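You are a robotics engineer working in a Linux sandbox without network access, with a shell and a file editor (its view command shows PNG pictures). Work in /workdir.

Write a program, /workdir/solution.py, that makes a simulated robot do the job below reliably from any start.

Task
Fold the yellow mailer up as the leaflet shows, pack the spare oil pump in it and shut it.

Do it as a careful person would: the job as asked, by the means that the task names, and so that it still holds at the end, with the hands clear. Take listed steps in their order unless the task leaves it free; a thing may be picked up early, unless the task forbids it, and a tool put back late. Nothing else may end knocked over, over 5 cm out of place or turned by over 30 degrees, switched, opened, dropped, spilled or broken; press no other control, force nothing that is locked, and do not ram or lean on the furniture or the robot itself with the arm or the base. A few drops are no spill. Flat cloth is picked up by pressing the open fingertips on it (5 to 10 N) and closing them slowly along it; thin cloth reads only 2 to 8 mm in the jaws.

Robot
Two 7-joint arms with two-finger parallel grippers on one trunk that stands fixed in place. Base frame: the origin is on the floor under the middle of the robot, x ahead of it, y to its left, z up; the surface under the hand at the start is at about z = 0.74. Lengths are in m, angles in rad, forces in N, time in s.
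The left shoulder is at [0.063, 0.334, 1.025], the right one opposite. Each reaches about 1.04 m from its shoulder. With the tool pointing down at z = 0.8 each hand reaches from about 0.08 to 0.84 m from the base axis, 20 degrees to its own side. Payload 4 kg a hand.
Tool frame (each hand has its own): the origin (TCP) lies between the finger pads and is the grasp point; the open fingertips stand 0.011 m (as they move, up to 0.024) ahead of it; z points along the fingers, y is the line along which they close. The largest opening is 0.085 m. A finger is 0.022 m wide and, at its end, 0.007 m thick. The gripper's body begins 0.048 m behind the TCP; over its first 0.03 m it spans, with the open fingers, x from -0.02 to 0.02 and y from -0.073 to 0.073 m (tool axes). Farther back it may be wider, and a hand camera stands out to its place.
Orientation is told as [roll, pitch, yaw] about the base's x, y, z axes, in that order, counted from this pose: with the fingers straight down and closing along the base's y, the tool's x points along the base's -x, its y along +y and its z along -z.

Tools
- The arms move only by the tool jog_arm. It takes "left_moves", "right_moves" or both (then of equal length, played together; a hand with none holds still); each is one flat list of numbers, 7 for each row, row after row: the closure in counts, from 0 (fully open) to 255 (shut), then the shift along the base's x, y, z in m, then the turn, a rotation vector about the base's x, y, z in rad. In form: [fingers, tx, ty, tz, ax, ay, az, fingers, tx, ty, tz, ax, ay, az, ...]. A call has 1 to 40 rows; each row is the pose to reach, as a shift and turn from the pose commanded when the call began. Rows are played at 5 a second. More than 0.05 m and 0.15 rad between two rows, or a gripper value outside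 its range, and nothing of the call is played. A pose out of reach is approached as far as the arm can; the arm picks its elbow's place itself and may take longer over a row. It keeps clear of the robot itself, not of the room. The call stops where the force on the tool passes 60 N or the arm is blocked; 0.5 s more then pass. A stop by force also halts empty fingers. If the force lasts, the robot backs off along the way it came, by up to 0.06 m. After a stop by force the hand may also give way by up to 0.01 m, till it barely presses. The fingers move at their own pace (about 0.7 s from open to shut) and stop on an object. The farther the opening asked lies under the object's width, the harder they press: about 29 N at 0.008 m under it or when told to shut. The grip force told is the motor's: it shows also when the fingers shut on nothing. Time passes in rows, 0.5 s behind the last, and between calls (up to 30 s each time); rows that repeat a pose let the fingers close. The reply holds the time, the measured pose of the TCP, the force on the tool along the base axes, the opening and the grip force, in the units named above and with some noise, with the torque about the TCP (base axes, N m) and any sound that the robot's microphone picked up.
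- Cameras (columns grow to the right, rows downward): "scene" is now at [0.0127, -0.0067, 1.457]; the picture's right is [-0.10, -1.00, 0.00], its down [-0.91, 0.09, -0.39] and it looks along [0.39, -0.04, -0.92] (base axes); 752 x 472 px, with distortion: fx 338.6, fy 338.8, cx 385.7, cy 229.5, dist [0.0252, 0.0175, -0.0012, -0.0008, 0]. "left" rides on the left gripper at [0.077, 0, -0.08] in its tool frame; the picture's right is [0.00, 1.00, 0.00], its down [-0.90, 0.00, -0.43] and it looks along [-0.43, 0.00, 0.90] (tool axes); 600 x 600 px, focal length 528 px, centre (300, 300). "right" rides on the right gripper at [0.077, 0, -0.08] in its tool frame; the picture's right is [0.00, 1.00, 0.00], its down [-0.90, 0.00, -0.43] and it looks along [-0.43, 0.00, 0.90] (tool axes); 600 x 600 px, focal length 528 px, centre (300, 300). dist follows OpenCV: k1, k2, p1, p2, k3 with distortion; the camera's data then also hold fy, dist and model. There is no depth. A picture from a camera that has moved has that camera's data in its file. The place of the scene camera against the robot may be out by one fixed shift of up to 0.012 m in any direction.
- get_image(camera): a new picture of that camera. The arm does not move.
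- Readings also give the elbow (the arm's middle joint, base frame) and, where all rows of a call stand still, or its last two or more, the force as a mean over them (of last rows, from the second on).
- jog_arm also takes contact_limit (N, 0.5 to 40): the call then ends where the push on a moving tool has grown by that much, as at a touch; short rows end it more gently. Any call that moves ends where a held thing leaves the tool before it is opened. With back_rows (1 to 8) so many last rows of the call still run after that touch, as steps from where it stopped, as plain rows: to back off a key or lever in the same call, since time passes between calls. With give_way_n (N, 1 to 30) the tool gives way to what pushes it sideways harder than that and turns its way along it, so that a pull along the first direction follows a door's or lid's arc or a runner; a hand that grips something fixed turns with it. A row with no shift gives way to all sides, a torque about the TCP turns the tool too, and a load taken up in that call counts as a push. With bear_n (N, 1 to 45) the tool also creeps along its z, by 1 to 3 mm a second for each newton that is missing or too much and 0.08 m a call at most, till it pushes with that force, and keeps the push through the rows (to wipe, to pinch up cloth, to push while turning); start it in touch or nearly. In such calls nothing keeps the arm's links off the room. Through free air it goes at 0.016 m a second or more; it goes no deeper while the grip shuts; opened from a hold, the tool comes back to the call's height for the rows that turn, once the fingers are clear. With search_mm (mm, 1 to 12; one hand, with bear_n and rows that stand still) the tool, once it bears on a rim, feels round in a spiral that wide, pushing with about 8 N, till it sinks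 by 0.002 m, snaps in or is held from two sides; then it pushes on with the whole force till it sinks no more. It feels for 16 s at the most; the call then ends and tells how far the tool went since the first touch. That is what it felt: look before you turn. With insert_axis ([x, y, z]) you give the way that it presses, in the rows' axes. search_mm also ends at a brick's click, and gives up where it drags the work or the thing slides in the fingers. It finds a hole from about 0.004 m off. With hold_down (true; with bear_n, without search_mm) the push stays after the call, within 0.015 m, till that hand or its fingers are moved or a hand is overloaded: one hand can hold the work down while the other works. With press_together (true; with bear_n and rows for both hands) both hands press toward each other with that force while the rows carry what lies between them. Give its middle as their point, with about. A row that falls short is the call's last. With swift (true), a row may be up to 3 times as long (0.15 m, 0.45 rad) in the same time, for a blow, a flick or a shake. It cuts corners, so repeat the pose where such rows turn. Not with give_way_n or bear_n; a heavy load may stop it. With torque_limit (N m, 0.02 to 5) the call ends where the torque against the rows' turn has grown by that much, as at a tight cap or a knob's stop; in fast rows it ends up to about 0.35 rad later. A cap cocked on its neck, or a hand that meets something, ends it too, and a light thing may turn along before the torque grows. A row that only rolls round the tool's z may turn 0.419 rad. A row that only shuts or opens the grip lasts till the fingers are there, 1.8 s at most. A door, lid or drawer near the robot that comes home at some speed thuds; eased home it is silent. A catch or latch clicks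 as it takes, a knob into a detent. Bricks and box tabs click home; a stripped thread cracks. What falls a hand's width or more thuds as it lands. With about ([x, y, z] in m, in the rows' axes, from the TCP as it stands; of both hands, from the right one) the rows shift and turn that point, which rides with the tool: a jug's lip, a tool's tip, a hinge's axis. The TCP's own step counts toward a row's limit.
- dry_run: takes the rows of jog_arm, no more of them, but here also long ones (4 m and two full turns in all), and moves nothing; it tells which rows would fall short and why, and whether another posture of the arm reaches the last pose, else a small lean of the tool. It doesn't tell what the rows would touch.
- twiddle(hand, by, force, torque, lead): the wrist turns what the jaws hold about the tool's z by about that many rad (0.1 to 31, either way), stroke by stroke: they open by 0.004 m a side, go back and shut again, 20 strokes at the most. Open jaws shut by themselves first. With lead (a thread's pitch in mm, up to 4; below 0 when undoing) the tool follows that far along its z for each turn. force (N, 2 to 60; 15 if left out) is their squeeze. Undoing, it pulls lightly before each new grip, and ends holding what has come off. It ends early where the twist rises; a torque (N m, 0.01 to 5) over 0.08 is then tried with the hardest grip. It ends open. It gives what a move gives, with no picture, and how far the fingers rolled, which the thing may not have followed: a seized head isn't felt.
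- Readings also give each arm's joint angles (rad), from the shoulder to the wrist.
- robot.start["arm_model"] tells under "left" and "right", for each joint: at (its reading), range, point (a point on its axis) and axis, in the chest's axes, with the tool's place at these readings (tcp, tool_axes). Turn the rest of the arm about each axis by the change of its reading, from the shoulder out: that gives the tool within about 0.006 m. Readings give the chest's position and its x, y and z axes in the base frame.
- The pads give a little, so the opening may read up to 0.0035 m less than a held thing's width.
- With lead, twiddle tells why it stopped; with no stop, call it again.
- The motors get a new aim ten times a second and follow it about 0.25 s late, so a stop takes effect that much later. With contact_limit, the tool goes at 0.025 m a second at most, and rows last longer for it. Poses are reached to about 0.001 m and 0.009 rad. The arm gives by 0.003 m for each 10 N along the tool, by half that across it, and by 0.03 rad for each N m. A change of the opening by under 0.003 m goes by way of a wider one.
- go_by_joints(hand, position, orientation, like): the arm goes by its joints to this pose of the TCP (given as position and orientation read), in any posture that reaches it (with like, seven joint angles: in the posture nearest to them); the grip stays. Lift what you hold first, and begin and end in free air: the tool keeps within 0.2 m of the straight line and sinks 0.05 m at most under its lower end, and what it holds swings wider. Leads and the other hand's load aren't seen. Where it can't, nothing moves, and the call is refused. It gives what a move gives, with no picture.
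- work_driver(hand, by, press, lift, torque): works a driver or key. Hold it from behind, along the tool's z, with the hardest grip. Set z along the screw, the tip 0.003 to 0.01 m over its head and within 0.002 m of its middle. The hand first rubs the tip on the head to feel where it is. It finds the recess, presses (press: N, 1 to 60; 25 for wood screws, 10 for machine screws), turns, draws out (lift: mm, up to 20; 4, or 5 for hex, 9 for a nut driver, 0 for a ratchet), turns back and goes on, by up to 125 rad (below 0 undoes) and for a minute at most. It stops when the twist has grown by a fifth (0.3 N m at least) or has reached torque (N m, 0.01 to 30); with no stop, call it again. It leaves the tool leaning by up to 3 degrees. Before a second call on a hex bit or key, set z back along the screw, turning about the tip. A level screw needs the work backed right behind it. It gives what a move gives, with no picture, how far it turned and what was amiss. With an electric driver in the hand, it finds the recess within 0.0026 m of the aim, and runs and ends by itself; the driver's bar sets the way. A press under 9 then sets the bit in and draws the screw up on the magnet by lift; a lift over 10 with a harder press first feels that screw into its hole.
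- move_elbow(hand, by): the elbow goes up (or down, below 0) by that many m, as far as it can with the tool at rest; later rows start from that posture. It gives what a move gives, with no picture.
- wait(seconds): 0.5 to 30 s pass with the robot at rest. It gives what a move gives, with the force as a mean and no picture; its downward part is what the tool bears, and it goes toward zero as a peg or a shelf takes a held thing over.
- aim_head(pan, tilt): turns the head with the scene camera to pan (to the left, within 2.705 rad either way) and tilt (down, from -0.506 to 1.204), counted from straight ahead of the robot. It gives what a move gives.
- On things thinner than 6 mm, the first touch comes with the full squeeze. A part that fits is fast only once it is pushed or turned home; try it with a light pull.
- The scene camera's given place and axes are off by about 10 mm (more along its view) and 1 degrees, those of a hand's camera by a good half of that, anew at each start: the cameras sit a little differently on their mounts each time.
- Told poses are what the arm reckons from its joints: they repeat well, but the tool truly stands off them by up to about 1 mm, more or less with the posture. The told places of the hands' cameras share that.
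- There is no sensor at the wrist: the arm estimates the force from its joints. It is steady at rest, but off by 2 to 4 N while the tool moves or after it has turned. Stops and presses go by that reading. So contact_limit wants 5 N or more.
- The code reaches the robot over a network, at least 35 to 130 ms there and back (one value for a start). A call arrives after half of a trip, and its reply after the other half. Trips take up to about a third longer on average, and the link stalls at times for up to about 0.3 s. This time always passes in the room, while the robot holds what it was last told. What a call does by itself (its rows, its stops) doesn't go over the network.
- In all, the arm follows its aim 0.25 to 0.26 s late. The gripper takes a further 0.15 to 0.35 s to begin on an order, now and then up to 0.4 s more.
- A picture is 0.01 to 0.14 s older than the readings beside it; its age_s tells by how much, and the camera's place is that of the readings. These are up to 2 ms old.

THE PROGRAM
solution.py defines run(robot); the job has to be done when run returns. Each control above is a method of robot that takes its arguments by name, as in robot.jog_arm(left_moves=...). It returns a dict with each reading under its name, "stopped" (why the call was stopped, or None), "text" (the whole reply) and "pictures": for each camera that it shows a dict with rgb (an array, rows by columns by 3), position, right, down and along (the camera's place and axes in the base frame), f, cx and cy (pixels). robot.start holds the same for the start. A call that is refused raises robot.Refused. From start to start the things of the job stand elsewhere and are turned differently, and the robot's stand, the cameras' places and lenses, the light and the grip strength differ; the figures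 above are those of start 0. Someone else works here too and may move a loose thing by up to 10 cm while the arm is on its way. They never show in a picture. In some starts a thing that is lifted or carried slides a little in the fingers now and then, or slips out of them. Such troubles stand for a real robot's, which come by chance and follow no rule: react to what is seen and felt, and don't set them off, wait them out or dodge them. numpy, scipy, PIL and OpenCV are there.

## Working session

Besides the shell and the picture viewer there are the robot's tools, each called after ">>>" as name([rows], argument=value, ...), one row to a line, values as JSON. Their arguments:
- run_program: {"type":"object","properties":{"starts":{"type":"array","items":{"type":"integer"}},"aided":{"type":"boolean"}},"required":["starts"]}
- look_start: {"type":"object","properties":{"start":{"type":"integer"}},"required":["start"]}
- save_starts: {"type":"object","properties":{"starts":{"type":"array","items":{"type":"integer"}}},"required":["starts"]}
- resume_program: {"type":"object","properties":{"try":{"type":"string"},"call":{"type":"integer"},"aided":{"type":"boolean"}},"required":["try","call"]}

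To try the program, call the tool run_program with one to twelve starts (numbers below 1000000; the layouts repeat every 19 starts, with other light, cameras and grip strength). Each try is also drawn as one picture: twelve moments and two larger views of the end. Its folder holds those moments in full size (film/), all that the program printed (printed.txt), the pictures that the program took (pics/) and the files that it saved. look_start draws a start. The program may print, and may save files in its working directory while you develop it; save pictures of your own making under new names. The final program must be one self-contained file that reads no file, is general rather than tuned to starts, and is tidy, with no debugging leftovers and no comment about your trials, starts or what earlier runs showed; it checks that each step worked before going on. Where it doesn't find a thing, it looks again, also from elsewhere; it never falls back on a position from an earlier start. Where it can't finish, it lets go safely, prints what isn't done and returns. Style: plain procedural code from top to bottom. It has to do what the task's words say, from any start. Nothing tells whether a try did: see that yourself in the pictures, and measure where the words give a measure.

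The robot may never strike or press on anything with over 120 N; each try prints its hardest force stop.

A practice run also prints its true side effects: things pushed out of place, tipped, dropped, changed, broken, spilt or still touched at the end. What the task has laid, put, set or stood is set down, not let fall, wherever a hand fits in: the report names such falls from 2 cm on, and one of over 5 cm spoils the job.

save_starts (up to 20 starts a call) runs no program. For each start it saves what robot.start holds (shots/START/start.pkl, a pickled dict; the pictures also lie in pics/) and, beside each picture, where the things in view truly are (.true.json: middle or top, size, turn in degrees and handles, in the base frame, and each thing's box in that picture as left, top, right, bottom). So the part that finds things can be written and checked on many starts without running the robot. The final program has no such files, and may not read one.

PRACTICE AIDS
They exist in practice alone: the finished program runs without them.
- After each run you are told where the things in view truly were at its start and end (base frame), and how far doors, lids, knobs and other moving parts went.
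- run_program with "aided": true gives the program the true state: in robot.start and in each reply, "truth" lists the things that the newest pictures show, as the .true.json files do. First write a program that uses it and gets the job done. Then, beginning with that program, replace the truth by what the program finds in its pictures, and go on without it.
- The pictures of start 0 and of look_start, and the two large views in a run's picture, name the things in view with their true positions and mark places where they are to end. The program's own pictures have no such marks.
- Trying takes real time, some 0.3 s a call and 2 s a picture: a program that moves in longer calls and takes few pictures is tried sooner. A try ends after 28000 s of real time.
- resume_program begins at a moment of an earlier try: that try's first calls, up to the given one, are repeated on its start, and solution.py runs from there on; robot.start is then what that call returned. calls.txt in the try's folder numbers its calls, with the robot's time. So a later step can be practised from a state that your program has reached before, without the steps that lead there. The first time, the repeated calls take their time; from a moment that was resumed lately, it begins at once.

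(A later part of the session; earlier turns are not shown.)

```bash
cd /workdir; cat vision.py
```

```text
# ---------------------------------------------------------------- the mailer's shape
# Its frame has u from the middle of the base towards the lid, and v across. Each panel has its
# parent, a point and the direction of its crease, and its outline as it lies in the flat blank.

def both_halves(half):
    return half + [(u, -v) for u, v in half[::-1]]


EAR = [(59, 85), (59, 134), (63, 137.8), (94, 137.8), (108, 112), (109.5, 85)]
TAB = [(18, 203.5), (21.5, 206.5), (38.5, 206.5), (42, 203.5)]
WING = [(114.5, 77), (116, 85), (120, 93), (127, 101.5), (138, 110), (150, 117.5), (162, 123.5), (199, 123.5), (215, 77)]
PANELS = {
    'base': (None, (0, 0), (1, 0), both_halves([(-56.5, 88.5), (56.5, 88.5)])),
    'front': ('base', (-56.5, 0), (0, 1), both_halves([(-56.5, 85.5), (-111.3, 85.5)])),
    'back': ('base', (56.5, 0), (0, -1), both_halves([(56.5, 85.5), (111.5, 85.5)])),
    'lid': ('back', (111.5, 0), (0, -1), both_halves([(111.5, 78.2), (222, 78.2)])),
    'tuck': ('lid', (220.5, 0), (0, -1), both_halves([(220.5, 72.5), (250.5, 72.5), (258, 70.5), (264, 66), (268.7, 60), (270.5, 52.5)])),
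}
for SIDE, SIGN in (('right', 1), ('left', -1)):
    for NAME, PARENT, CREASE, OUTLINE in (
            ('front ear', 'front', 85, [(-u, v) for u, v in EAR]),
            ('back ear', 'back', 85, EAR),
            ('wing', 'lid', 77, WING),
            ('outer', 'base', 88.5, [(-58, 88.5), (58, 88.5), (58, 144.8), (-58, 144.8)]),
            ('top', f'{SIDE} outer', 143.7, [(-54, 143.7), (54, 143.7), (54, 150), (-54, 150)]),
            ('inner', f'{SIDE} top', 150, [(-54, 150), (54, 150), (51, 203.5), (-51, 203.5)]),
            ('front tab', f'{SIDE} inner', 203.5, [(-u, v) for u, v in TAB]),
            ('back tab', f'{SIDE} inner', 203.5, TAB)):
        PANELS[f'{SIDE} {NAME}'] = PARENT, (0, SIGN * CREASE), (SIGN, 0), [(u, SIGN * v) for u, v in OUTLINE]


def edge_samples():
    """Rows of panel number, point and direction along all edges of both faces of every panel."""
    rows = []
    for k, panel in enumerate(PANELS.values()):
        corners = vec(*panel[3])
        for a, b in zip(corners, np.roll(corners, -1, 0)):
            length = np.linalg.norm(b - a)
            for p in np.linspace(a, b, int(length / 3) + 2):
                rows += [(k, *p, face, *(b - a) / length, 0) for face in (-1.5, 1.5)]
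    return vec(*rows)


SAMPLES = edge_samples()
OWNER = SAMPLES[:, 0].astype(int)
CAMERAS = ('scene', 'left', 'right')
ANGLES, MOUNTS = slice(3, 3 + len(PANELS)), slice(3 + len(PANELS), None)


def numbers():
    """The mailer's place, heading and fold angles and the cameras' mounting errors, in one row."""
    return vec(*S.frame, *S.angles.values(), *S.mounts)


def shape(state):
    """The edge samples and their directions in the base frame."""
    placed = {None: (rot([0, 0, state[2]]), vec(state[0], state[1], 1.5))}
    turns = rot(state[ANGLES, None] * vec(*[(*panel[2], 0) for panel in PANELS.values()]))
    for (name, (parent, crease, _, _)), turn in zip(PANELS.items(), turns):
        before, origin = placed[parent]
        placed[name] = before @ turn, origin + before @ (np.eye(3) - turn) @ vec(*crease, 0)
    turns, origins = (vec(*[placed[name][k] for name in PANELS])[OWNER] for k in (0, 1))
    return origins + np.einsum('nij,nj->ni', turns, SAMPLES[:, 1:4]), np.einsum('nij,nj->ni', turns, SAMPLES[:, 4:])


# ---------------------------------------------------------------- pictures

MAP_CORNER, MAP_SIZE, MAP_STEP = vec(950, 750), (700, 420), 2.0


def read_picture(camera, picture):
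    """A pinhole view with its colours sorted; the scene picture becomes a map of the table."""
    view = SimpleNamespace(camera=camera, position=1000 * vec(*picture['position']), f=picture['f'],
                           axes=vec(picture['right'], picture['down'], picture['along']),
                           centre=vec(picture['cx'], picture['cy']) - 0.5)
    rgb = np.asarray(picture['rgb'], np.float32)
    if camera == 'scene':
        lens = vec([view.f, 0, view.centre[0]], [0, picture.get('fy', view.f), view.centre[1]], [0, 0, 1])
        view.f = (view.position[2] - S.table) / MAP_STEP
        view.centre = (MAP_CORNER - view.position[:2])[::-1] / MAP_STEP
        above = vec([view.f, 0, view.centre[0]], [0, view.f, view.centre[1]], [0, 0, 1])
        told, view.axes = view.axes, vec([0, -1, 0], [-1, 0, 0], [0, 0, -1])
        grid = cv2.initUndistortRectifyMap(lens, vec(*picture.get('dist', [0] * 5)), view.axes @ told.T, above, MAP_SIZE, cv2.CV_32FC1)
        rgb = cv2.remap(rgb, *grid, cv2.INTER_CUBIC).clip(0)
    red, green, blue = cv2.split(cv2.GaussianBlur(rgb, (0, 0), 0.8))
    bluish = (blue > 1.15 * red + 5) & (blue > 50)
    if bluish.mean() > 0.02:
        blue = blue * 1.5 / np.median(blue[bluish] / (red[bluish] + 1))
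    warmth = (red - blue) / (red + blue + 10)
    view.table = (warmth < -0.09) & (blue > 35)
    view.red = (warmth > 0.25) & (green < 0.5 * red)
    view.card = (warmth > 0.36) & (green > 0.6 * red)
    view.grey = (abs(warmth) < 0.25) & ~view.table & (red > 70)
    view.edge, view.normal = card_outline(view, blue - 0.35 * red, (warmth > 0.17) & (green > 0.55 * red))
    return view


def card_outline(view, tone, warm):
    """Where card borders on the table, to a fraction of a pixel, and the directions towards the table."""
    gx, gy = cv2.Sobel(tone, cv2.CV_32F, 1, 0), cv2.Sobel(tone, cv2.CV_32F, 0, 1)
    slope = np.hypot(gx, gy)
    rows, columns = np.nonzero(cv2.Canny(gx.astype(np.int16), gy.astype(np.int16), 25, 50, L2gradient=True))
    points = np.c_[columns, rows].astype(float)
    normal = np.c_[gx[rows, columns], gy[rows, columns]] / slope[rows, columns, None]
    before, here, after = (sample(slope, points + k * normal) for k in (-1, 0, 1))
    points += normal * np.clip((after - before) / np.maximum(4 * here - 2 * (before + after), 1), -1, 1)[:, None]
    card_near = np.max([sample(view.card, points - k * normal) for k in ((3, 5) if view.camera == 'scene' else (3, 6, 10, 14))], 0)
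    keep = (sample(view.table, points + 3 * normal) > 0.5) & (sample(warm, points - 2.5 * normal) > 0.5) & (card_near > 0.5)
    return points[keep], normal[keep]


def sample(image, pixels):
    return map_coordinates(image.astype(np.float32), pixels.T[::-1], order=1)


def mount(view, state):
    error = state[MOUNTS].reshape(3, 6)[CAMERAS.index(view.camera)]
    return view.position - vec(0, 0, S.table) + error[:3] @ view.axes, rot(error[3:]) @ view.axes


def project(view, points, state):
    """The pixels of points in the base frame, and the millimetres that a pixel spans there."""
    position, turn = mount(view, state)
    local = (points - position) @ turn.T
    scale = np.maximum(local[:, 2], 1) / view.f
    return view.centre + local[:, :2] / scale[:, None], scale


def on_level(view, pixels, z):
    position, turn = mount(view, numbers())
    rays = np.c_[pixels - view.centre, np.full(len(pixels), view.f)] @ turn
    return (position + rays * (z - position[2]) / rays[:, 2:])[:, :2]


def silhouette(view, state, zoom=1):
    pixels, scale = project(view, shape(state)[0], state)
    mask = np.zeros(np.multiply(view.card.shape, zoom), np.uint8)
    for k in range(len(PANELS)):
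        corners = pixels[(OWNER == k) & (scale > 0.04)]
        if len(corners) > 2:
            cv2.fillConvexPoly(mask, cv2.convexHull(np.int32(8 * (zoom * (corners + 0.5) - 0.5))), 1, shift=3)
    return mask


def match(view, state, reach):
    """Pairs the outline seen with the model's: sample numbers, pixels seen, normals and distances in mm."""
    points, along = shape(state)
    pixels, scale = project(view, points, state)
    normal = (project(view, points + along, state)[0] - pixels)[:, ::-1] * [1, -1]
    normal /= np.linalg.norm(normal, axis=1, keepdims=True) + 1e-9
    mask = silhouette(view, state, 3)
    ahead, behind = (sample(mask, 3 * (pixels + 0.5 + k * normal) - 0.5) > 0.5 for k in (0.7, -0.7))
    index = np.nonzero((ahead != behind) & (scale > 0.04))[0]
    if not len(index) or not len(view.edge):
        return index[:0], view.edge[:0], view.edge[:0], scale[:0]
    normal[ahead] *= -1
    pull = 4 * reach / np.median(scale[index])
    _, nearest = cKDTree(np.c_[pixels[index], pull * normal[index]]).query(np.c_[view.edge, pull * view.normal])
    index = index[nearest]
    offset = (view.edge - pixels[index]) * scale[index, None]
    across = (offset * normal[index]).sum(1)
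    aside = np.sqrt(np.maximum((offset ** 2).sum(1) - across ** 2, 0))
    facing = (view.normal * normal[index]).sum(1) > 0.8
    return index, view.edge, normal[index], np.hypot(across, np.maximum(aside - 2, 0)) + reach * 3 * ~facing


def fit(views, spread, reaches=(12, 8, 5, 3, 2, 1.5, 1.5)):
    """Adjusts the state until the model's outline lies on the one seen; `spread` is how unsure each number is."""
    prior = numbers()
    state, free = prior.copy(), np.nonzero(spread)[0]
    for reach in reaches:
        pairs, weights = [], []
        for view in views:
            coarse = 1.5 if view.camera == 'scene' else 1
            index, seen, normal, distance = match(view, state, reach * coarse)
            near = distance < reach * coarse
            scale = project(view, shape(state)[0][index[near]], state)[1]
            pairs.append((view, index[near], seen[near], normal[near] * scale[:, None]))
            weights.append((1 - (distance[near] / reach / coarse) ** 2) * np.sqrt(scale / 20) / np.hypot(0.3, 0.3 * scale))

        def misfit(trial):
            points = shape(trial)[0]
            gaps = [((seen - project(view, points[index], trial)[0]) * normal).sum(1) for view, index, seen, normal in pairs]
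            return np.r_[np.concatenate(gaps) * np.concatenate(weights), (trial - prior)[free] / spread[free]]
        now = misfit(state)
        slopes = vec(*[(misfit(state + 0.01 * np.eye(len(state))[k]) - now) / 0.01 for k in free]).T
        state[free] -= np.linalg.lstsq(slopes, now, rcond=None)[0]
    S.frame, S.mounts = vec(*state[:2], state[2] % 360), state[MOUNTS]
    S.angles = dict(zip(PANELS, state[ANGLES]))
    S.doubt = np.sqrt(np.diag(np.linalg.inv(slopes.T @ slopes)))[:3]  #D
    return fit_quality(views)


def fit_quality(views):
    """The share of the outline seen around the mailer that the model explains."""
    state, explained, seen = numbers(), 0, 1
    for view in views:
        index, _, _, distance = match(view, state, 3)
        scale = project(view, shape(state)[0][index], state)[1]
        explained += scale[distance < 2 + scale].sum()
        seen += scale[distance < 70].sum()
    return explained / seen


def search(view):
    """Tries the mailer's silhouette at all places and headings on the map of the table."""
    evidence = cv2.resize(view.card.astype(np.float32) - view.table, None, fx=0.5, fy=0.5, interpolation=cv2.INTER_AREA)
    evidence = cv2.copyMakeBorder(evidence, 80, 80, 80, 80, cv2.BORDER_CONSTANT)
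    state, best = numbers(), -np.inf
    middle = on_level(view, vec(MAP_SIZE) / 2, 0)[0]
    for heading in range(0, 360, 4):
        state[:3] = *middle, heading
        mask = silhouette(view, state)[MAP_SIZE[1] // 2 - 160:, MAP_SIZE[0] // 2 - 160:][:320, :320]
        pattern = (1.5 * mask - 0.5 * cv2.dilate(mask, np.ones((19, 19)))).astype(np.float32)
        _, score, _, pixel = cv2.minMaxLoc(cv2.matchTemplate(evidence, pattern[::2, ::2], cv2.TM_CCORR))
        if score > best:
            best, S.frame = score, vec(*on_level(view, 2 * vec(pixel), 0)[0], heading)


def spread(place=6, folds=3, mounts=()):
    errors = [[12, 12, 12, 1, 1, 1] if camera in mounts else [0] * 6 for camera in CAMERAS]
    angles = [folds if abs(angle) > 1 else 0 for angle in S.angles.values()]
    return vec(place, place, place / 2, *angles, *np.ravel(errors))


def look(*cameras):
    return [read_picture(camera, S.robot.get_image(camera=camera)['pictures'][camera]) for camera in cameras]


def locate(*hands):
    """Brings the mailer's frame up to date from the scene camera and the cameras of these hands."""
    views = look('scene', *hands)
    before, S.angles = S.frame, S.expected
    if fit(views, spread()) < 0.5 or np.hypot(*(S.frame - before)[:2]) > 12:
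        S.angles = S.expected
        search(views[0])
        if fit(views, spread()) < 0.5:
            S.frame, S.angles = before, S.expected
            raise Failed('the mailer is not to be seen clearly')
    return views


def measure_folds(view, creases):
    """The angles of these creases that agree best with the picture."""
    evidence = view.card.astype(int) - view.table
    state = numbers()
    for name in 2 * creases:
        k = ANGLES.start + list(PANELS).index(name)
        scores = {}
        for state[k] in [S.angles[name], *range(0, 101, 5)]:
            scores[state[k]] = (silhouette(view, state) * evidence).sum() - 0.5 * abs(state[k] - S.angles[name])
        state[k] = max(scores, key=scores.get)
    return dict(zip(PANELS, state[ANGLES]))


def see_pump(view):
    """The middle of the pump and the heading of its brass end, found by its red motor; None if it is not in view."""
    count, labels = cv2.connectedComponents(cv2.dilate(view.red.astype(np.uint8), np.ones((7, 7))))
    for label in 1 + np.argsort(-np.bincount(labels[view.red], minlength=count)[1:])[:5]:
        points = on_level(view, np.argwhere((labels == label) & view.red)[:, ::-1], 24)
        middle, size, heading = cv2.minAreaRect(points.astype(np.float32))
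        if 34 < max(size) < 70 and 20 < min(size) < 45 and 150 < middle[0] < 850 and abs(middle[1]) < 550:
            heading += 90 * (size[1] > size[0])
            beyond = vec(*[(a, b, 0) for a in range(30, 62, 2) for b in range(-10, 11, 2)])

            def head(way):
                pixels = project(view, vec(*middle, 28) + beyond @ rot([0, 0, -way]), numbers())[0]
                return sample(view.grey, pixels).sum() - sample(view.table, pixels).sum()
            heading = max(heading, heading + 180, key=head)
            return vec(middle[0] + 22 * cos(heading), middle[1] + 22 * sin(heading), heading)
    return None
```

```bash
cd /workdir; sed -n 1,370p steps.py
```

```text
# ---------------------------------------------------------------- moves that many steps share

def other(hand):
    return HANDS[1 - HANDS.index(hand)]


def work_with(hand):
    """Lets v point towards this hand's side of the mailer, and returns the other hand."""
    S.mirror = 1 if hand == 'right' else -1
    return other(hand)


def expect(angles):
    """Notes the angles that creases should now rest at; every look starts from them."""
    S.angles = S.expected = {**S.expected, **angles}


def home():
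    """Both hands up and out of the scene camera's way, with shut fingers."""
    away = [hand for hand in HANDS if np.abs(S.pose[hand] - rest_pose(hand)).max() > 1]
    if away:
        clear = {hand: within_reach(hand, raised(S.pose[hand], 260)) for hand in away}
        go({hand: [pose, opened(pose, 0)] for hand, pose in clear.items()}, 40)
    for hand in away:
        swing(hand, rest_pose(hand))


def arrive(hand, hover, elbow_in=0):
    """Swings a hand to its pose over the mailer and makes sure that the mailer has stayed where it was."""
    before = S.frame
    swing(hand, hover, elbow_in)
    locate(hand)
    if np.hypot(*(S.frame - before)[:2]) > 20 or abs(wrap(S.frame[2] - before[2])) > 10:
        raise Failed('the mailer has moved')


def press(touches, newtons):
    """Presses fingertips down at poses where they just touch."""
    go({hand: [up(pose, 30), up(pose, 6)] for hand, pose in touches.items()}, hold=2)
    free = {hand: force(hand)[2] for hand in touches}
    depth = {hand: newtons / 2.0 for hand in touches}
    for _ in range(3):
        go({hand: up(touches[hand], -depth[hand]) for hand in touches}, 5, hold=2)
        missing = {hand: newtons - force(hand)[2] + free[hand] for hand in touches}
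        if max(map(abs, missing.values())) < 3:
            return
        depth = {hand: depth[hand] + np.clip(missing[hand] / 1.6, -6, 6) for hand in touches}


def hold_down(hand, spot, newtons, height=90):
    """Holds the card to the table with shut fingertips; `spot` is u, v, lean and yaw."""
    arrive(hand, up(on_card(*spot), height))
    press({hand: on_card(*spot)}, newtons)


def let_go(*hands):
    goals = {hand: vec(*up(measured(hand), 25)[:3], *S.pose[hand][3:]) for hand in hands}
    move(goals, 8) or go(goals, 8)


def withdraw():
    """Lets go of whatever is held or pressed and backs both hands out along their fingers."""
    if holds_pump():
        move({'right': vec(*S.pose['right'][:2], 25, *S.pose['right'][3:])}, 4, carrying=True, contact_limit=7)
    for hand in HANDS:
        now = measured(hand)
        if now[2] < 250:
            loose = opened(now, now[6] + 20 * (now[6] - S.pose[hand][6] > 2))
            for pose in (loose, drawn_back(loose, 15), drawn_back(loose, 80)):
                move({hand: pose}, 12, hold=1)


def flap_pose(hinge, outward, d, z, lean, yaw, gap):
    """Pose whose outer pad ends d beyond a crease and z over the table, leaning outward."""
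    e = vec(cos(outward), sin(outward))
    side = np.sign(e @ vec(-sin(yaw), cos(yaw)))
    return at((*(vec(*hinge) + d * e), z), lean * e, yaw, gap, (0, side * gap / 2, 0))


def flick_up(hand, hinge, outward, length, yaw):
    """Raises a flat flap by pushing on its edge while the other hand holds the blank down."""
    def pad(d, z):
        return flap_pose(hinge, outward, d, z, 6, yaw, 52)
    holder = other(hand)
    go({hand: [pad(length + 6, 80), pad(length + 6, 50)]}, 40, hold=1)
    locate(hand)
    go({hand: [pad(length + 6, z) for z in (10, 5, 1, -2.5)]}, hold=2)
    floor = np.clip(measured(hand)[2] - pad(0, 0)[2], -2.5, 2) - 1.2
    log('floor %.1f' % (floor + 1.2))  #D
    held = S.pose[holder]
    brace = held + 5 * vec(cos(S.frame[2] + S.mirror * outward), sin(S.frame[2] + S.mirror * outward), 0, 0, 0, 0, 0)
    way = [pad(length - push, floor) for push in (0, 5, 9, 11)]
    way += [pad((length - 11) * cos(a), (length - 3) * sin(a)) for a in (4, 9, 15, 22, 29, 36, 43, 50)]
    go({holder: brace, hand: way}, 30)
    log('flick')  #D
    go({holder: held, hand: [pad(length - 11, 0.7 * length), pad(length + 12, 0.65 * length)]}, 5)
    log('rest')  #D


def under_flap(hinge, outward, length, yaw, angle, depth=12, gap=52):
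    """Pose whose outer pad carries a flap at this angle, reaching `depth` past its edge."""
    slope = max(angle, 65)
    d = length * cos(angle) + 1.5 * sin(angle) - depth * cos(slope)
    z = 1.5 + length * sin(angle) - 1.5 * cos(angle) - depth * sin(slope)
    return flap_pose(hinge, outward, d, z, 25, yaw, gap)


# ---------------------------------------------------------------- finding things and making room

def overlook(hand, out, z, lean, camera_inside=False):
    """A look at the mailer from the hand's own side, with the hand `out` beside its middle."""
    side = 1 if hand == 'left' else -1
    middle = shape(numbers())[0].mean(0)
    yaw = 180 + 90 * side * (-1 if camera_inside else 1)
    swing(hand, vec(middle[0], middle[1] + side * out, z, 0, side * lean, yaw, 0))
    return look(hand)


def find_blank():
    """Finds the blank with the head, and sets the head's camera right by the closer view of a hand."""
    home()
    for pan, tilt in ((0.15, 1.05), (0.4, 0.95), (-0.15, 0.95)):
        note(S.robot.aim_head(pan=pan, tilt=tilt))
        S.mounts = np.zeros(18)
        views = look('scene')
        search(views[0])
        if fit(views, spread(10, mounts=['scene'])) < 0.6:
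            continue
        closer = overlook('left' if S.frame[1] > 20 else 'right', 100, 290, 0)
        fit(closer, spread(30), (60, 40, 25, 15, 8, 5))
        home()
        if fit(closer + views, spread(10, mounts=['scene']), (50, 30, 15, 8, 5, 3, 3)) > 0.5:
            return
    raise Failed('the blank is not to be found')


def feel_table():
    """Finds the table's height by pressing lightly on the blank with each hand."""
    heights = []
    for hand in HANDS:
        hold_down(hand, (0, 0, (0, 0), 180 - S.frame[2]), 10)
        heights.append(measured(hand)[2] - tip_reach(0) - 2.6)
        home()
    print('heights', np.round(heights, 2))  #D
    S.table += np.mean(heights)


def calibrate():
    """Works out how the three cameras sit on their mounts from looks at the flat blank."""
    feel_table()
    views = []
    for hand in HANDS:
        views += overlook(hand, 100, 280, 0) + overlook(hand, 45, 280, 25, True) + overlook(hand, 230, 150, 25)
        home()
    views += look('scene')
    before = S.frame, S.mounts
    if fit(views, spread(15, mounts=CAMERAS), (25, 15, 8, 5, 3, 2, 1.5, 1.5, 1.5)) < 0.7:
        S.frame, S.mounts = before
        raise Failed('the looks at the blank do not agree')


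def pick_spots(near_edge):
    """The mailer's frame while it is mostly flat, and once it is a box."""
    S.flat_spot = vec(min(max(450, near_edge + 100), S.behind - 230), 130, 60)
    S.box_spot = vec(min(max(445, near_edge + 80), S.behind - 175), np.clip(S.right_end + 530, 100, 150), 180)


def survey_table():
    """Picks the places to work at, between the table's near edge and what stands behind the blank."""
    view = locate()[0]
    rows, columns = np.indices(view.table.shape)
    x, y = on_level(view, np.c_[columns.ravel(), rows.ravel()], 0).T.reshape(2, *rows.shape)
    own = cv2.dilate(silhouette(view, numbers()), np.ones((11, 11))) | cv2.dilate(np.uint8(view.red), np.ones((75, 75)))
    blocked = cv2.morphologyEx(np.uint8(~view.table & (own == 0)), cv2.MORPH_OPEN, np.ones((5, 5))) > 0
    band = blocked & (y > -130) & (y < 430)
    near_edge = x[band & (x < S.frame[0])].max(initial=200)
    S.behind = x[band & (x > S.frame[0])].min(initial=900)
    S.right_end = y[blocked & (abs(x - near_edge - 140) < 70) & (y < -130)].max(initial=-600)
    pick_spots(near_edge)
    print('room', np.round([near_edge, S.behind, S.right_end]), np.round(S.flat_spot), np.round(S.box_spot))  #D


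def slide_path(turn):
    """The frames that the blank passes on its way to the spot while it turns by so much."""
    pivot = vec(20, 0, 0)
    start = vec(*S.frame[:2], 0) + rot([0, 0, S.frame[2]]) @ pivot
    goal = vec(*S.flat_spot[:2], 0) + rot([0, 0, S.flat_spot[2]]) @ pivot
    for f in np.linspace(0, 1, 16):
        outline = (SAMPLES[:, 1:4] - pivot) @ rot([0, 0, -S.frame[2] - f * turn])
        centre = start + min(1, 3 * f) * (goal - start)
        if f:
            centre[0] = min(centre[0], S.behind - 20 - outline[:, 0].max())
        yield centre, outline + centre


def find_pump():
    """Where the pump lies, as the head sees it or else as the right hand does from a few places."""
    pump = see_pump(look('scene')[0])
    for y in (-150, 50, -330):
        if pump is None:
            swing('right', vec(S.flat_spot[0] + 50, y, 300, 0, 0, 180, 0))
            pump = see_pump(look('right')[0])
    if pump is None:
        raise Failed('the pump is not to be found')
    return pump


def pump_grip(place, yaw, z=9):
    """The hand across a pump at this place, leaning a little so as to clear the lid."""
    mailer, S.frame = S.frame, place - vec(0, 0, 90)
    pose = at((0, 0, z), (-5, 0), yaw, 34)
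    S.frame = mailer
    return pose


def take_pump(heading):
    """Grips the pump so that it can be put down along this heading; returns the yaw of the grip."""
    S.mirror = 1
    pump = find_pump()
    for _ in range(5):
        pump[2] = heading + (pump[2] - heading + 90) % 180 - 90
        yaw = min((90, 270), key=lambda yaw: abs(wrap(pump[2] + yaw - 270)) + abs(wrap(heading + yaw - 270)))
        swing('right', up(pump_grip(pump, yaw), 110))
        seen = see_pump(look('right')[0])
        print('pump', np.round(pump), seen if seen is None else np.round(seen), true_pump())  #D
        if seen is None:
            home()
            pump = find_pump()
            continue
        turn = (seen[2] - pump[2] + 90) % 180 - 90
        if np.hypot(*(seen - pump)[:2]) < 30 and abs(turn) < 15:
            grip = pump_grip(vec(*seen[:2], pump[2] + turn), yaw)
            go({'right': [opened(drawn_back(grip, 90), 70), opened(drawn_back(grip, 55), 70), opened(grip, 70)]}, 15)
            go({'right': opened(grip, PUMP_SQUEEZE)}, hold=3)
            if not holds_pump():
                raise Failed('the fingers missed the pump')
            return yaw
        pump = seen
    raise Failed('the pump does not stay in one place')


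def holds_pump():
    return S.pose['right'][6] == PUMP_SQUEEZE and 26 < measured('right')[6] < 42


def carry_pump(way):
    if not move({'right': [opened(pose, PUMP_SQUEEZE) for pose in way]}, 20, 5, carrying=True) or not holds_pump():
        raise Failed('the pump slipped out of the fingers')


def set_pump_down(pose, gap):
    """Lowers the pump until the surface takes it, lets go and draws the hand out."""
    move({'right': opened(drawn_back(pose, -5), PUMP_SQUEEZE)}, 4, carrying=True, contact_limit=7)
    log('down %.1f' % (measured('right') - pose)[2])  #D
    loose = opened(drawn_back(measured('right'), 1), gap)
    go({'right': loose}, hold=3)
    go({'right': drawn_back(loose, 200)})


def pump_in_the_way():
    """How far to the right the pump must lie, if it does not yet, for the blank and the hands to pass."""
    swept = [outline[:, 1].min() for _, outline in slide_path(wrap(S.flat_spot[2] - S.frame[2]))]
    limit = min(S.flat_spot[1] - 275, S.box_spot[1] - 275, min(swept) - 15)
    pump = find_pump()
    return limit if pump[1] + 55 * abs(sin(pump[2])) + 17 * abs(cos(pump[2])) > limit else None


def park_pump():
    limit = pump_in_the_way()
    if limit is not None:
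        yaw = take_pump(0)
        put = pump_grip(vec(S.flat_spot[0], max(limit - 45, S.right_end + 45), 0), yaw)
        carry_pump([up(S.pose['right'], 25), up(put, 25), up(put, 18)])
        set_pump_down(put, 60)


def slide_blank():
    """Slides and turns the blank under one fingertip of each hand."""
    left = wrap(S.flat_spot[2] - S.frame[2])
    stroke = np.clip(1.2 * left + 3 * np.sign(left), -90, 90)
    ways = {hand: [] for hand in HANDS}
    mailer = S.frame
    for k, (centre, _) in enumerate(list(slide_path(stroke / 1.2))):
        for hand, side in zip(HANDS, (1, -1)):
            S.frame = vec(*(centre + rot([0, 0, stroke * (k / 15 - 0.5)]) @ vec(0, 95 * side, 0))[:2], 0)
            inward = SHOULDERS[hand][:2] - S.frame[:2]
            lean = inward / np.hypot(*inward) * np.clip((np.hypot(*inward) - 480) / 9, -5, 25) + vec(0, 8 * side)
            ways[hand].append(on_card(0, 0, lean, 180 + stroke * (k / 15 - 0.5)))
    S.frame = mailer
    for hand in HANDS:
        swing(hand, up(ways[hand][0], 100))
    view = look('scene')[0]
    if (silhouette(view, numbers()) & view.table).sum() > 0.12 * silhouette(view, numbers()).sum():
        raise Failed('the blank has moved')
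    press({hand: way[0] for hand, way in ways.items()}, 12)
    go({hand: way + S.pose[hand] - way[0] for hand, way in ways.items()}, 8, 4, hold=1)
    let_go(*HANDS)


def turn_box(spot):
    """Takes the mailer by its front wall and slides it to the spot."""
    def grip(gap):
        return at((-57.5, -28, 28), (-3, 0), 90, gap)
    S.mirror = 1
    arrive('right', up(grip(0), 120))
    go({'right': [up(grip(45), 60), grip(45)]}, 15)
    go({'right': grip(0)}, hold=3)
    if not 1.5 < measured('right')[6] < 6:
        raise Failed('the fingers missed the front wall')
    way = []
    for S.frame in np.linspace(S.frame, (*spot[:2], S.frame[2] + wrap(spot[2] - S.frame[2])), 21):
        way.append(grip(0))
    go({'right': way}, 10, 4, hold=1)
    go({'right': grip(45)}, hold=2)
    go({'right': up(grip(45), 80)})


def lies_at(spot, within=20):
    return np.hypot(*(S.frame - spot)[:2]) < within and abs(wrap(S.frame[2] - spot[2])) < within / 3


# ---------------------------------------------------------------- front and back wall

def fold_front_wall():
    S.mirror = 1
    crease = (-56.5, -30), 180
    hold_down('left', (25, -30, (28, 0), 90), 28)
    swing('right', flap_pose(*crease, 61, 90, 6, 90, 52))
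    flick_up('right', *crease, 54.8, 90)
    crease = (-56.5, 35), 180
    go({'right': [flap_pose(*crease, 67, 30, 25, 90, 52), flap_pose(*crease, 60, 3.5, 25, 90, 52)]}, 10)
    go({'right': [under_flap(*crease, 54.8, 90, a) for a in np.arange(17, 158, 5)]})
    log('157')  #D
    wait(9)
    go({'right': [under_flap(*crease, 54.8, 90, a) for a in np.arange(150, 74, -5)]})
    go({'right': drawn_back(S.pose['right'], 50)})
    let_go('left')
    expect({'front': 87, 'left front ear': -14, 'right front ear': -14})


def raise_back_wall():
    """Lifts the tuck flap, grips it and pulls lid and back wall up by it, keeping them taut."""
    def grip(chord, radius):
        along = 65 + 0.36 * chord
        tip = vec(56.5, -30, 1.5) + radius * vec(cos(chord), 0, sin(chord)) + 28 * vec(cos(along), 0, sin(along))
        return at(tip, (90 - along, 0), 90)
    S.mirror = 1
    crease = (220.5, -30), 0
    hold_down('right', (160, -30, (-30, -15), 0), 28, 120)
    swing('left', flap_pose(*crease, 56, 90, 6, 90, 52))
    flick_up('left', *crease, 50, 90)
    go({'left': [flap_pose(*crease, 62, 30, 25, 90, 52), flap_pose(*crease, 55, 3.5, 25, 90, 52)]}, 10)
    go({'left': [under_flap(*crease, 50, 90, *x) for x in np.linspace((15, 11, 52), (65, 22, 14), 11)]}, 3)
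    go({'left': grip(0, 164)}, 2, hold=4)
    log('grip')  #D
    if not 1.5 < measured('left')[6] < 6:
        raise Failed('the fingers missed the tuck flap')
    let_go('right')
    hold = on_card(14, -30, (-34, -15), 0)
    go({'right': [up(S.pose['right'], 40), up(hold, 65)]})
    press({'right': hold}, 28)
    go({'left': [grip(a, 164 + min(8, a / 2)) for a in np.arange(5, 111, 5)]})
    wait(8)
    log('pulled')  #D
    go({'left': [grip(a, 164) for a in np.arange(105, 64, -5)]})
    loose = opened(S.pose['left'], 50)
    go({'left': loose}, hold=3)
    go({'left': drawn_back(loose, 50)})
```

```bash
cd /workdir; sed -n 371,723p steps.py; cat run.py
```

```text
    let_go('right')
    expect({'back': 56, 'lid': 1.5, 'tuck': 14})


def set_back_wall():
    """Pushes the back wall far past upright, so that it springs back to about upright."""
    def behind(angle, off=0, v=-65):
        point = vec(56.5, v, 1.5) + 43 * vec(cos(angle), 0, sin(angle)) + (1.5 + off) * vec(sin(angle), 0, -cos(angle))
        return at(point, (np.interp(angle, [55, 90, 150], [54, 22, 0]), 0), 180, 0, (-11, 0, 0))
    S.mirror = 1
    hold_down('right', (-10, -170, (-20, -22), 135), 32, 120)
    locate('right')
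    first = min(55, S.angles['back'] - 3)
    swing('left', up(behind(first, 8, 200), 100))
    go({'left': [behind(first, 8, 200), behind(first, 8)]}, 15)
    go({'left': [behind(a) for a in np.linspace(first + 4, 159, 21)]})
    log('159')  #D
    wait(9)
    go({'left': [behind(a) for a in np.arange(150, 69, -5)]})
    go({'left': S.pose['left'] + 60 * vec(cos(S.frame[2]), sin(S.frame[2]), 0.5, 0, 0, 0, 0)})
    let_go('right')
    expect({'back': 86, 'left back ear': -12, 'right back ear': -12})


# ---------------------------------------------------------------- ears and side walls

def hold_base(holder):
    hold_down(holder, (-6, -20, (-6, -8), 0), 26, 240)


def ear_pose(end, angle, off=0):
    """Shut fingertips behind the back (end 1) or front (end -1) ear at this angle."""
    normal = vec(end * cos(angle), sin(angle), 0)
    point = vec(57.5 * end, 85, np.interp(angle, [30, 150], [20, 11])) + 35 * vec(-end * sin(angle), cos(angle), 0)
    steps = [20, 40, 60, 120, 150]
    lean = np.interp(angle, steps, [0, -20, -20, -20, -22]), np.interp(angle, steps, [45, 35, 25, 25, 30])
    return against(point + (1.5 + off) * normal, normal, lean if end > 0 else (np.interp(angle, [60, 150], [0, 10]), 27), 0)


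def fold_ears(hand):
    holder = work_with(hand)
    hold_base(holder)
    arrive(hand, drawn_back(ear_pose(1, -20, 8), 200), 20)
    for end, name in ((1, 'back ear'), (-1, 'front ear')):
        if S.expected[f'{hand} {name}'] > 60:
            continue
        start = ear_pose(end, -20, 8)
        go({hand: [raised(S.pose[hand], 130), raised(drawn_back(start, 70), 130), drawn_back(start, 70)]}, 40, 8)
        go({hand: [start] + [ear_pose(end, a) for a in np.arange(-10, 151, 10)]}, 15)
        log('150')  #D
        wait(7)
        go({hand: [ear_pose(end, a) for a in np.arange(140, 69, -10)] + [drawn_back(ear_pose(end, 70), 70)]})
        expect({f'{hand} {name}': 87, name.split()[0]: 83})
    let_go(holder)


def square_ends(hand):
    """Folding the ears leaves the end walls leaning out; a nudge stands them up again."""
    def front(u):
        return against((u, 55, 42), (-1, 0, 0), (-20, 20), 0)

    def back(u):
        return against((u, 45, 198), (1, 0, 0), (10, 20), 0)
    arrive(hand, raised(back(110), 270))
    go({hand: [back(110), back(36)]}, 10, hold=8)
    go({hand: [back(80), up(back(80), 50), raised(front(-75), 270), front(-75)]}, 30)
    go({hand: front(-54)}, 4, hold=8)
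    go({hand: [front(-75), raised(front(-75), 200)]}, 20)
    log('square')  #D
    expect({'front': 88, 'back': 88})


def on_inner_wall(outer, top, inner, d, lean, off=0):
    """Shut fingertips on the inner wall, d from its crease, with the side's three creases at these angles."""
    point = vec(-4, 88.5, 1.5)
    for length, slope in zip((55.2, 6.3, d), np.cumsum((outer, top, inner))):
        point += length * vec(0, cos(slope), sin(slope))
    normal = vec(0, sin(slope), -cos(slope))
    return against(point + (1.5 + off) * normal, normal, (-4, lean), 0)


def leading(v, z, lean, gap):
    """Pose with the inner finger's outer edge at (v, z), over the middle of a side wall."""
    return at((-4, v, z), (-4, lean), 0, gap, (0, -gap / 2 - 6.5, 0))


def roll_side(hand):
    """Stands the side up and bends its top over, so that it springs back to a roof shape."""
    def carry(angle):
        return flap_pose((0, 88.5), 90, 90 * cos(angle), 1.5 + 90 * sin(angle), 25, 0, np.interp(angle, [25, 70], [52, 30]))
    crease = (0, 150), 90
    swing(hand, flap_pose(*crease, 60, 200, 6, 0, 52), 20)
    flick_up(hand, *crease, 54, 0)
    go({hand: [flap_pose(*crease, 67, 30, 25, 0, 52), flap_pose(*crease, 60, 3.5, 25, 0, 52)]}, 10)
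    go({hand: [under_flap(*crease, 54, 0, a) for a in np.arange(17, 63, 5)] + [carry(a) for a in np.arange(30, 106, 5)]})
    log('arc')  #D
    go({hand: [carry(a) for a in np.arange(95, 54, -10)]}, 12)
    go({hand: [drawn_back(S.pose[hand], 35), leading(180, 110, 35, 0), on_inner_wall(49, 2, 17, 10, 35, 25)]}, 15)
    go({hand: [on_inner_wall(a, 5, 20, 10, 35) for a in np.arange(49, 90, 5)]})
    go({hand: [on_inner_wall(91, t, 30, 14, np.interp(t, [15, 100], [25, 0])) for t in (15, 45, 75, 90, 105)]}, 3, hold=2)
    log('top')  #D
    back = [on_inner_wall(*a, 14, 20) for a in np.linspace((91, 95, 30), (52, 48, 17), 6)]
    go({hand: back + [on_inner_wall(52, 48, 17, 14, 25, 10)]}, 10)
    log('roof')  #D


def pinch_side(hand):
    """Gathers the roof between the jaws, which swings the inner wall down, and presses its tabs into their slots."""
    holder = other(hand)
    gather = (125, 90, 25, 60), (100, 85, 25, 60), (80, 80, 25, 60), (60, 70, 25, 60), (44, 58, 25, 60), (43, 55, 25, 46)
    for p in gather:
        go({hand: leading(*p)}, 6)
    log('gather')  #D
    let_go(holder)
    go({holder: up(S.pose[holder], 200) + vec(0, 60 * S.mirror, 0, 0, 0, 0, 0)}, 40)
    go({hand: [leading(42, 42, 17, 44), leading(45, 27, 8, 39)]}, 4, 4, hold=1)
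    for _ in range(3):
        go({hand: [leading(52, 14, 0, 31), leading(56, 8, 0, 27)]}, 4, 4, hold=1)
        log('low')  #D
        go({hand: [leading(83 - gap, 8, 0, gap) for gap in (23, 19, 15, 11, 7)] + [leading(79, 8, 0, 0)]}, hold=3)
        log('pinched')  #D
        if measured(hand)[6] < 11:
            break
    go({hand: up(S.pose[hand], -12)}, 4, hold=2)
    log('pressed')  #D
    go({hand: opened(up(S.pose[hand], 12), 70)}, hold=3)
    go({hand: up(S.pose[hand], 80)})


def seat_side(hand):
    """Presses the ridge of a side wall home; tells whether the fingertip found it at its full height."""
    def ridge(z):
        return at((-4, 82.5, z), (-4, 0), 0)
    go({hand: ridge(85)}, hold=3)
    go({hand: [ridge(62), ridge(45)]}, 5, hold=3)
    height = measured(hand)[2] - tip_reach(0)
    log('seat %.1f' % height)  #D
    go({hand: ridge(110)})
    return 53 < height < 60


def fold_side(hand):
    holder = work_with(hand)
    hold_base(holder)
    if hand == 'right':
        square_ends(hand)
    roll_side(hand)
    pinch_side(hand)
    seat_side(hand)
    expect({f'{hand} outer': 89.5, f'{hand} top': 93, f'{hand} inner': 87, 'front': 86.5, 'back': 86.5})


# ---------------------------------------------------------------- packing and shutting

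def pack_pump():
    locate()
    yaw = take_pump(S.frame[2] + 90)

    def over(u, v, z):
        return at((u, v, z), (-5, 0), yaw, 34)
    carry_pump([up(S.pose['right'], 25), over(-25, 230, 34), over(-25, 175, 90)])
    locate()
    carry_pump([over(-25, 175, 90), over(-25, 0, 90), over(-5, 0, 80), over(1, 0, 60), over(1, 0, 30)])
    set_pump_down(over(1, 0, 12), 44)


def pump_inside():
    swing('left', at((-25, 0, 230)))
    pump = see_pump(look('left')[0])
    home()
    if pump is None:
        return False
    ends = [vec(*(pump - S.frame)[:2], 0) + way * vec(cos(pump[2]), sin(pump[2]), 0) for way in (-55, 55)]
    print('pump ends', np.round(ends @ rot([0, 0, S.frame[2]])), true_pump(), np.round(pump))  #D
    return bool((abs(ends @ rot([0, 0, S.frame[2]]))[:, :2] < (32, 74)).all())


def on_lid(slope, s, v=0):
    """Point of the lid, s from its crease, when it stands at this slope (90 upright, 180 shut)."""
    return vec(np.interp(slope, [90, 110], [59.9, 56.5]) + s * cos(slope), v, 56.5 + s * sin(slope))


def fold_wing(hand):
    """One hand steadies the lid by its tuck flap while the other folds a wing."""
    def grip(gap):
        return at(on_lid(87, 109, -30) + 28 * vec(cos(100), 0, sin(100)), (-9, -30), 92.4, gap)

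    def behind(angle, off=0):
        normal = vec(cos(angle), sin(angle), 0)
        point = on_lid(87, 66, 77) + 33 * vec(-sin(angle), cos(angle), 0) + (1.5 + off) * normal
        return against(point, normal, (np.interp(angle, [0, 60, 150], [10, 0, -22]), 30), 0)
    holder = work_with(hand)
    arrive(holder, drawn_back(grip(0), 110))
    go({holder: [drawn_back(grip(70), 60), grip(70)]}, 15)
    go({holder: grip(0)}, hold=3)
    log('grip')  #D
    if not 1.5 < measured(holder)[6] < 6:
        raise Failed('the fingers missed the tuck flap')
    swing(hand, drawn_back(behind(-30, 10), 140))
    go({hand: [behind(-30, 10)] + [behind(a) for a in np.arange(-22, 159, 10)]})
    log('158')  #D
    wait(7)
    go({hand: [behind(a) for a in np.arange(150, 69, -10)] + [drawn_back(behind(70), 140)]})
    go({holder: grip(50)}, hold=2)
    go({holder: drawn_back(grip(50), 90)})
    expect({f'{hand} wing': 88})


def fold_tuck():
    """Presses down on the tuck flap's edge, along the lid, so that only the flap's crease gives."""
    def on_edge(angle):
        way = vec(cos(87 + angle), 0, sin(87 + angle))
        edge = on_lid(87, 109) + 50 * way + 1.5 * vec(way[2], 0, -way[0])
        return at(edge) if angle <= 93 else at(edge - 10 * way, off=(-10, 0, 0))
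    S.mirror = 1
    arrive('right', up(on_edge(13), 70))
    go({'right': up(on_edge(15), 6)}, hold=1)
    go({'right': [up(on_edge(a), np.interp(a, [25, 70], [-5, 0])) for a in np.arange(17, 123, 5)]}, 4)
    log('122')  #D
    wait(7)
    go({'right': [on_edge(a) for a in np.arange(120, 59, -10)] + [up(on_edge(60), 60)]})
    expect({'tuck': 70})


def backstop(end, off):
    """Shut fingertips behind the back (end 1) or front (end -1) wall, which keep the box from sliding that way."""
    u, v, lean = (58, 65, (19, 29)) if end > 0 else (-59.5, 72, (-22, 35))
    return against((u + end * off, v, 21), (end, 0, 0), lean, 0)


def set_backstop(end):
    S.mirror = 1
    arrive('right', up(backstop(end, 25), 190))
    go({'right': [backstop(end, 25), backstop(end, 6), backstop(end, 0)]}, 15)


def bend_lid():
    """Pushes the lid well forward, so that it springs back to half open."""
    def behind(slope, off=0):
        normal = vec(sin(slope), 0, -cos(slope))
        return against(on_lid(slope, 92, 45) + (1.5 + off) * normal, normal, (0, -10), 90)
    set_backstop(-1)
    swing('left', up(behind(87, 16), 100))
    go({'left': [behind(87, 16)] + [behind(a) for a in np.arange(92, 153, 5)]}, 15)
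    log('152')  #D
    wait(7)
    go({'left': [behind(a) for a in np.arange(145, 114, -10)] + [up(behind(115), 60)]})
    go({'right': [backstop(-1, 25), up(backstop(-1, 25), 100)]})
    expect({'back': 91, 'lid': 36})


def shut_lid():
    """Astride the lid's corner, one hand brings it down and steers the tuck flap in behind the front wall."""
    def astride(slope, s, lean, gap):
        return at(on_lid(slope, s, 40) + 1.5 * vec(sin(slope), 0, -cos(slope)), (lean, 0), 90, gap, (0, -gap / 2, 0))
    set_backstop(1)
    steer = (122, 101, 0), (132, 93, -3), (140, 83, -7), (146, 73, -11), (153, 66, -14), (160, 61, -16), (165, 59, -16)
    swing('left', up(astride(*steer[0], 0), 100))
    for gap in (45, 41, 37):
        go({'left': up(astride(*steer[0], gap), 30)}, hold=4)
        go({'left': [astride(*p, gap) for p in steer[:5]]}, 3, hold=2)
        log('153')  #D
        free = force('left')[2]
        go({'left': [astride(*p, gap) for p in steer[5:]]}, 3, hold=2)
        log('165')  #D
        if force('left')[2] < free + 8:
            break
        go({'left': [astride(*p, gap) for p in steer[::-1]]}, 6)
    else:
        raise Failed('the tuck flap does not go in behind the front wall')
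    go({'left': [astride(168, 62, -12, 70), astride(173, 62, -6, 85), astride(180, 62, 0, 85), astride(188, 62, 0, 85)]}, 2, hold=2)
    log('shut')  #D
    go({'left': [astride(170, 62, 0, 85), up(astride(170, 62, 0, 85), 60)], 'right': [backstop(1, 25), up(backstop(1, 25), 100)]}, 10)
    expect({'back': 91, 'lid': 91, 'tuck': 88})


# ---------------------------------------------------------------- the job

def find_mailer():
    """Locates the mailer with the head, if need be together with a look from either hand; returns the head's view."""
    for helpers in ((), ('left',), ('right',)):
        for hand in helpers:
            overlook(hand, 130, 330, 0)
        try:
            return locate(*helpers)[0]
        except Failed:
            pass
        finally:
            home()
    raise Failed('the mailer is not to be found')


def folded(least, *creases):
    """Whether the scene camera shows these creases folded at least so far."""
    view = find_mailer()
    S.angles = S.expected
    seen = measure_folds(view, creases)
    print('folds', {name: round(seen[name]) for name in creases})  #D
    for name in creases:
        if seen[name] < least or S.expected[name] < least:
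            expect({name: seen[name]})
    return all(seen[name] >= least for name in creases)


def carry_out(what, step, done=None, spot=None, tries=3):
    """Repeats a step until it is seen to have worked, first bringing the mailer back to the spot if it has strayed."""
    for _ in range(tries):
        stage(what)  #D
        try:
            if spot is not None and not lies_at(spot, 36):
                put_in_place(spot)
            step()
            went_through = True
        except Failed as trouble:
            print(f'{what}: {trouble}')
            went_through = False
            withdraw()
        home()
        log('end')  #D
        if done() if done else went_through:
            return
    raise Hopeless(f'could not {what}')


def put_in_place(spot):
    def in_place():
        find_mailer()
        return lies_at(spot)
    if S.expected['front'] > 60:
        carry_out('turn the box', lambda: turn_box(spot), in_place)
    elif not in_place():
        carry_out('slide the blank', slide_blank, in_place, tries=6)


def fold_pack_and_shut():
    find_blank()
    survey_table()
    carry_out('move the pump aside', park_pump, lambda: pump_in_the_way() is None)
    put_in_place(S.flat_spot)
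    carry_out('line up the cameras', calibrate, None, S.flat_spot)
    carry_out('fold the front wall', fold_front_wall, lambda: folded(45, 'front'), S.flat_spot)
    carry_out('raise the back wall', raise_back_wall, lambda: folded(40, 'back'), S.flat_spot)
    carry_out('set the back wall', set_back_wall, lambda: folded(75, 'back'), S.flat_spot)
    for side in ('right', 'left'):
        carry_out(f'fold the {side} ears', lambda: fold_ears(side), lambda: folded(45, f'{side} back ear', f'{side} front ear'), S.box_spot)
    for side in ('right', 'left'):
        carry_out(f'fold the {side} side', lambda: fold_side(side), lambda: folded(75, f'{side} outer'), S.box_spot, 1)
    carry_out('pack the pump', pack_pump, pump_inside, S.box_spot)
    for side in ('right', 'left'):
        carry_out(f'fold the {side} wing', lambda: fold_wing(side), lambda: folded(60, f'{side} wing'), S.box_spot)
    carry_out('fold the tuck flap', fold_tuck, lambda: folded(55, 'tuck'), S.box_spot)
    carry_out('bend the lid', bend_lid, lambda: folded(20, 'lid'), S.box_spot)
    carry_out('shut the lid', shut_lid, lambda: folded(85, 'lid'), S.box_spot)


def run(robot):
    begin(robot)
    try:
        fold_pack_and_shut()
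        print('Done: the mailer is folded, the pump is in it and the lid is shut.')
    except (Failed, Hopeless, robot.Refused) as trouble:
        print(f'Not done: {trouble}. The steps after that are left undone too.')
        try:
            withdraw()
            home()
        except (Failed, Hopeless, robot.Refused):
            print('The hands could not be taken clear.')
```

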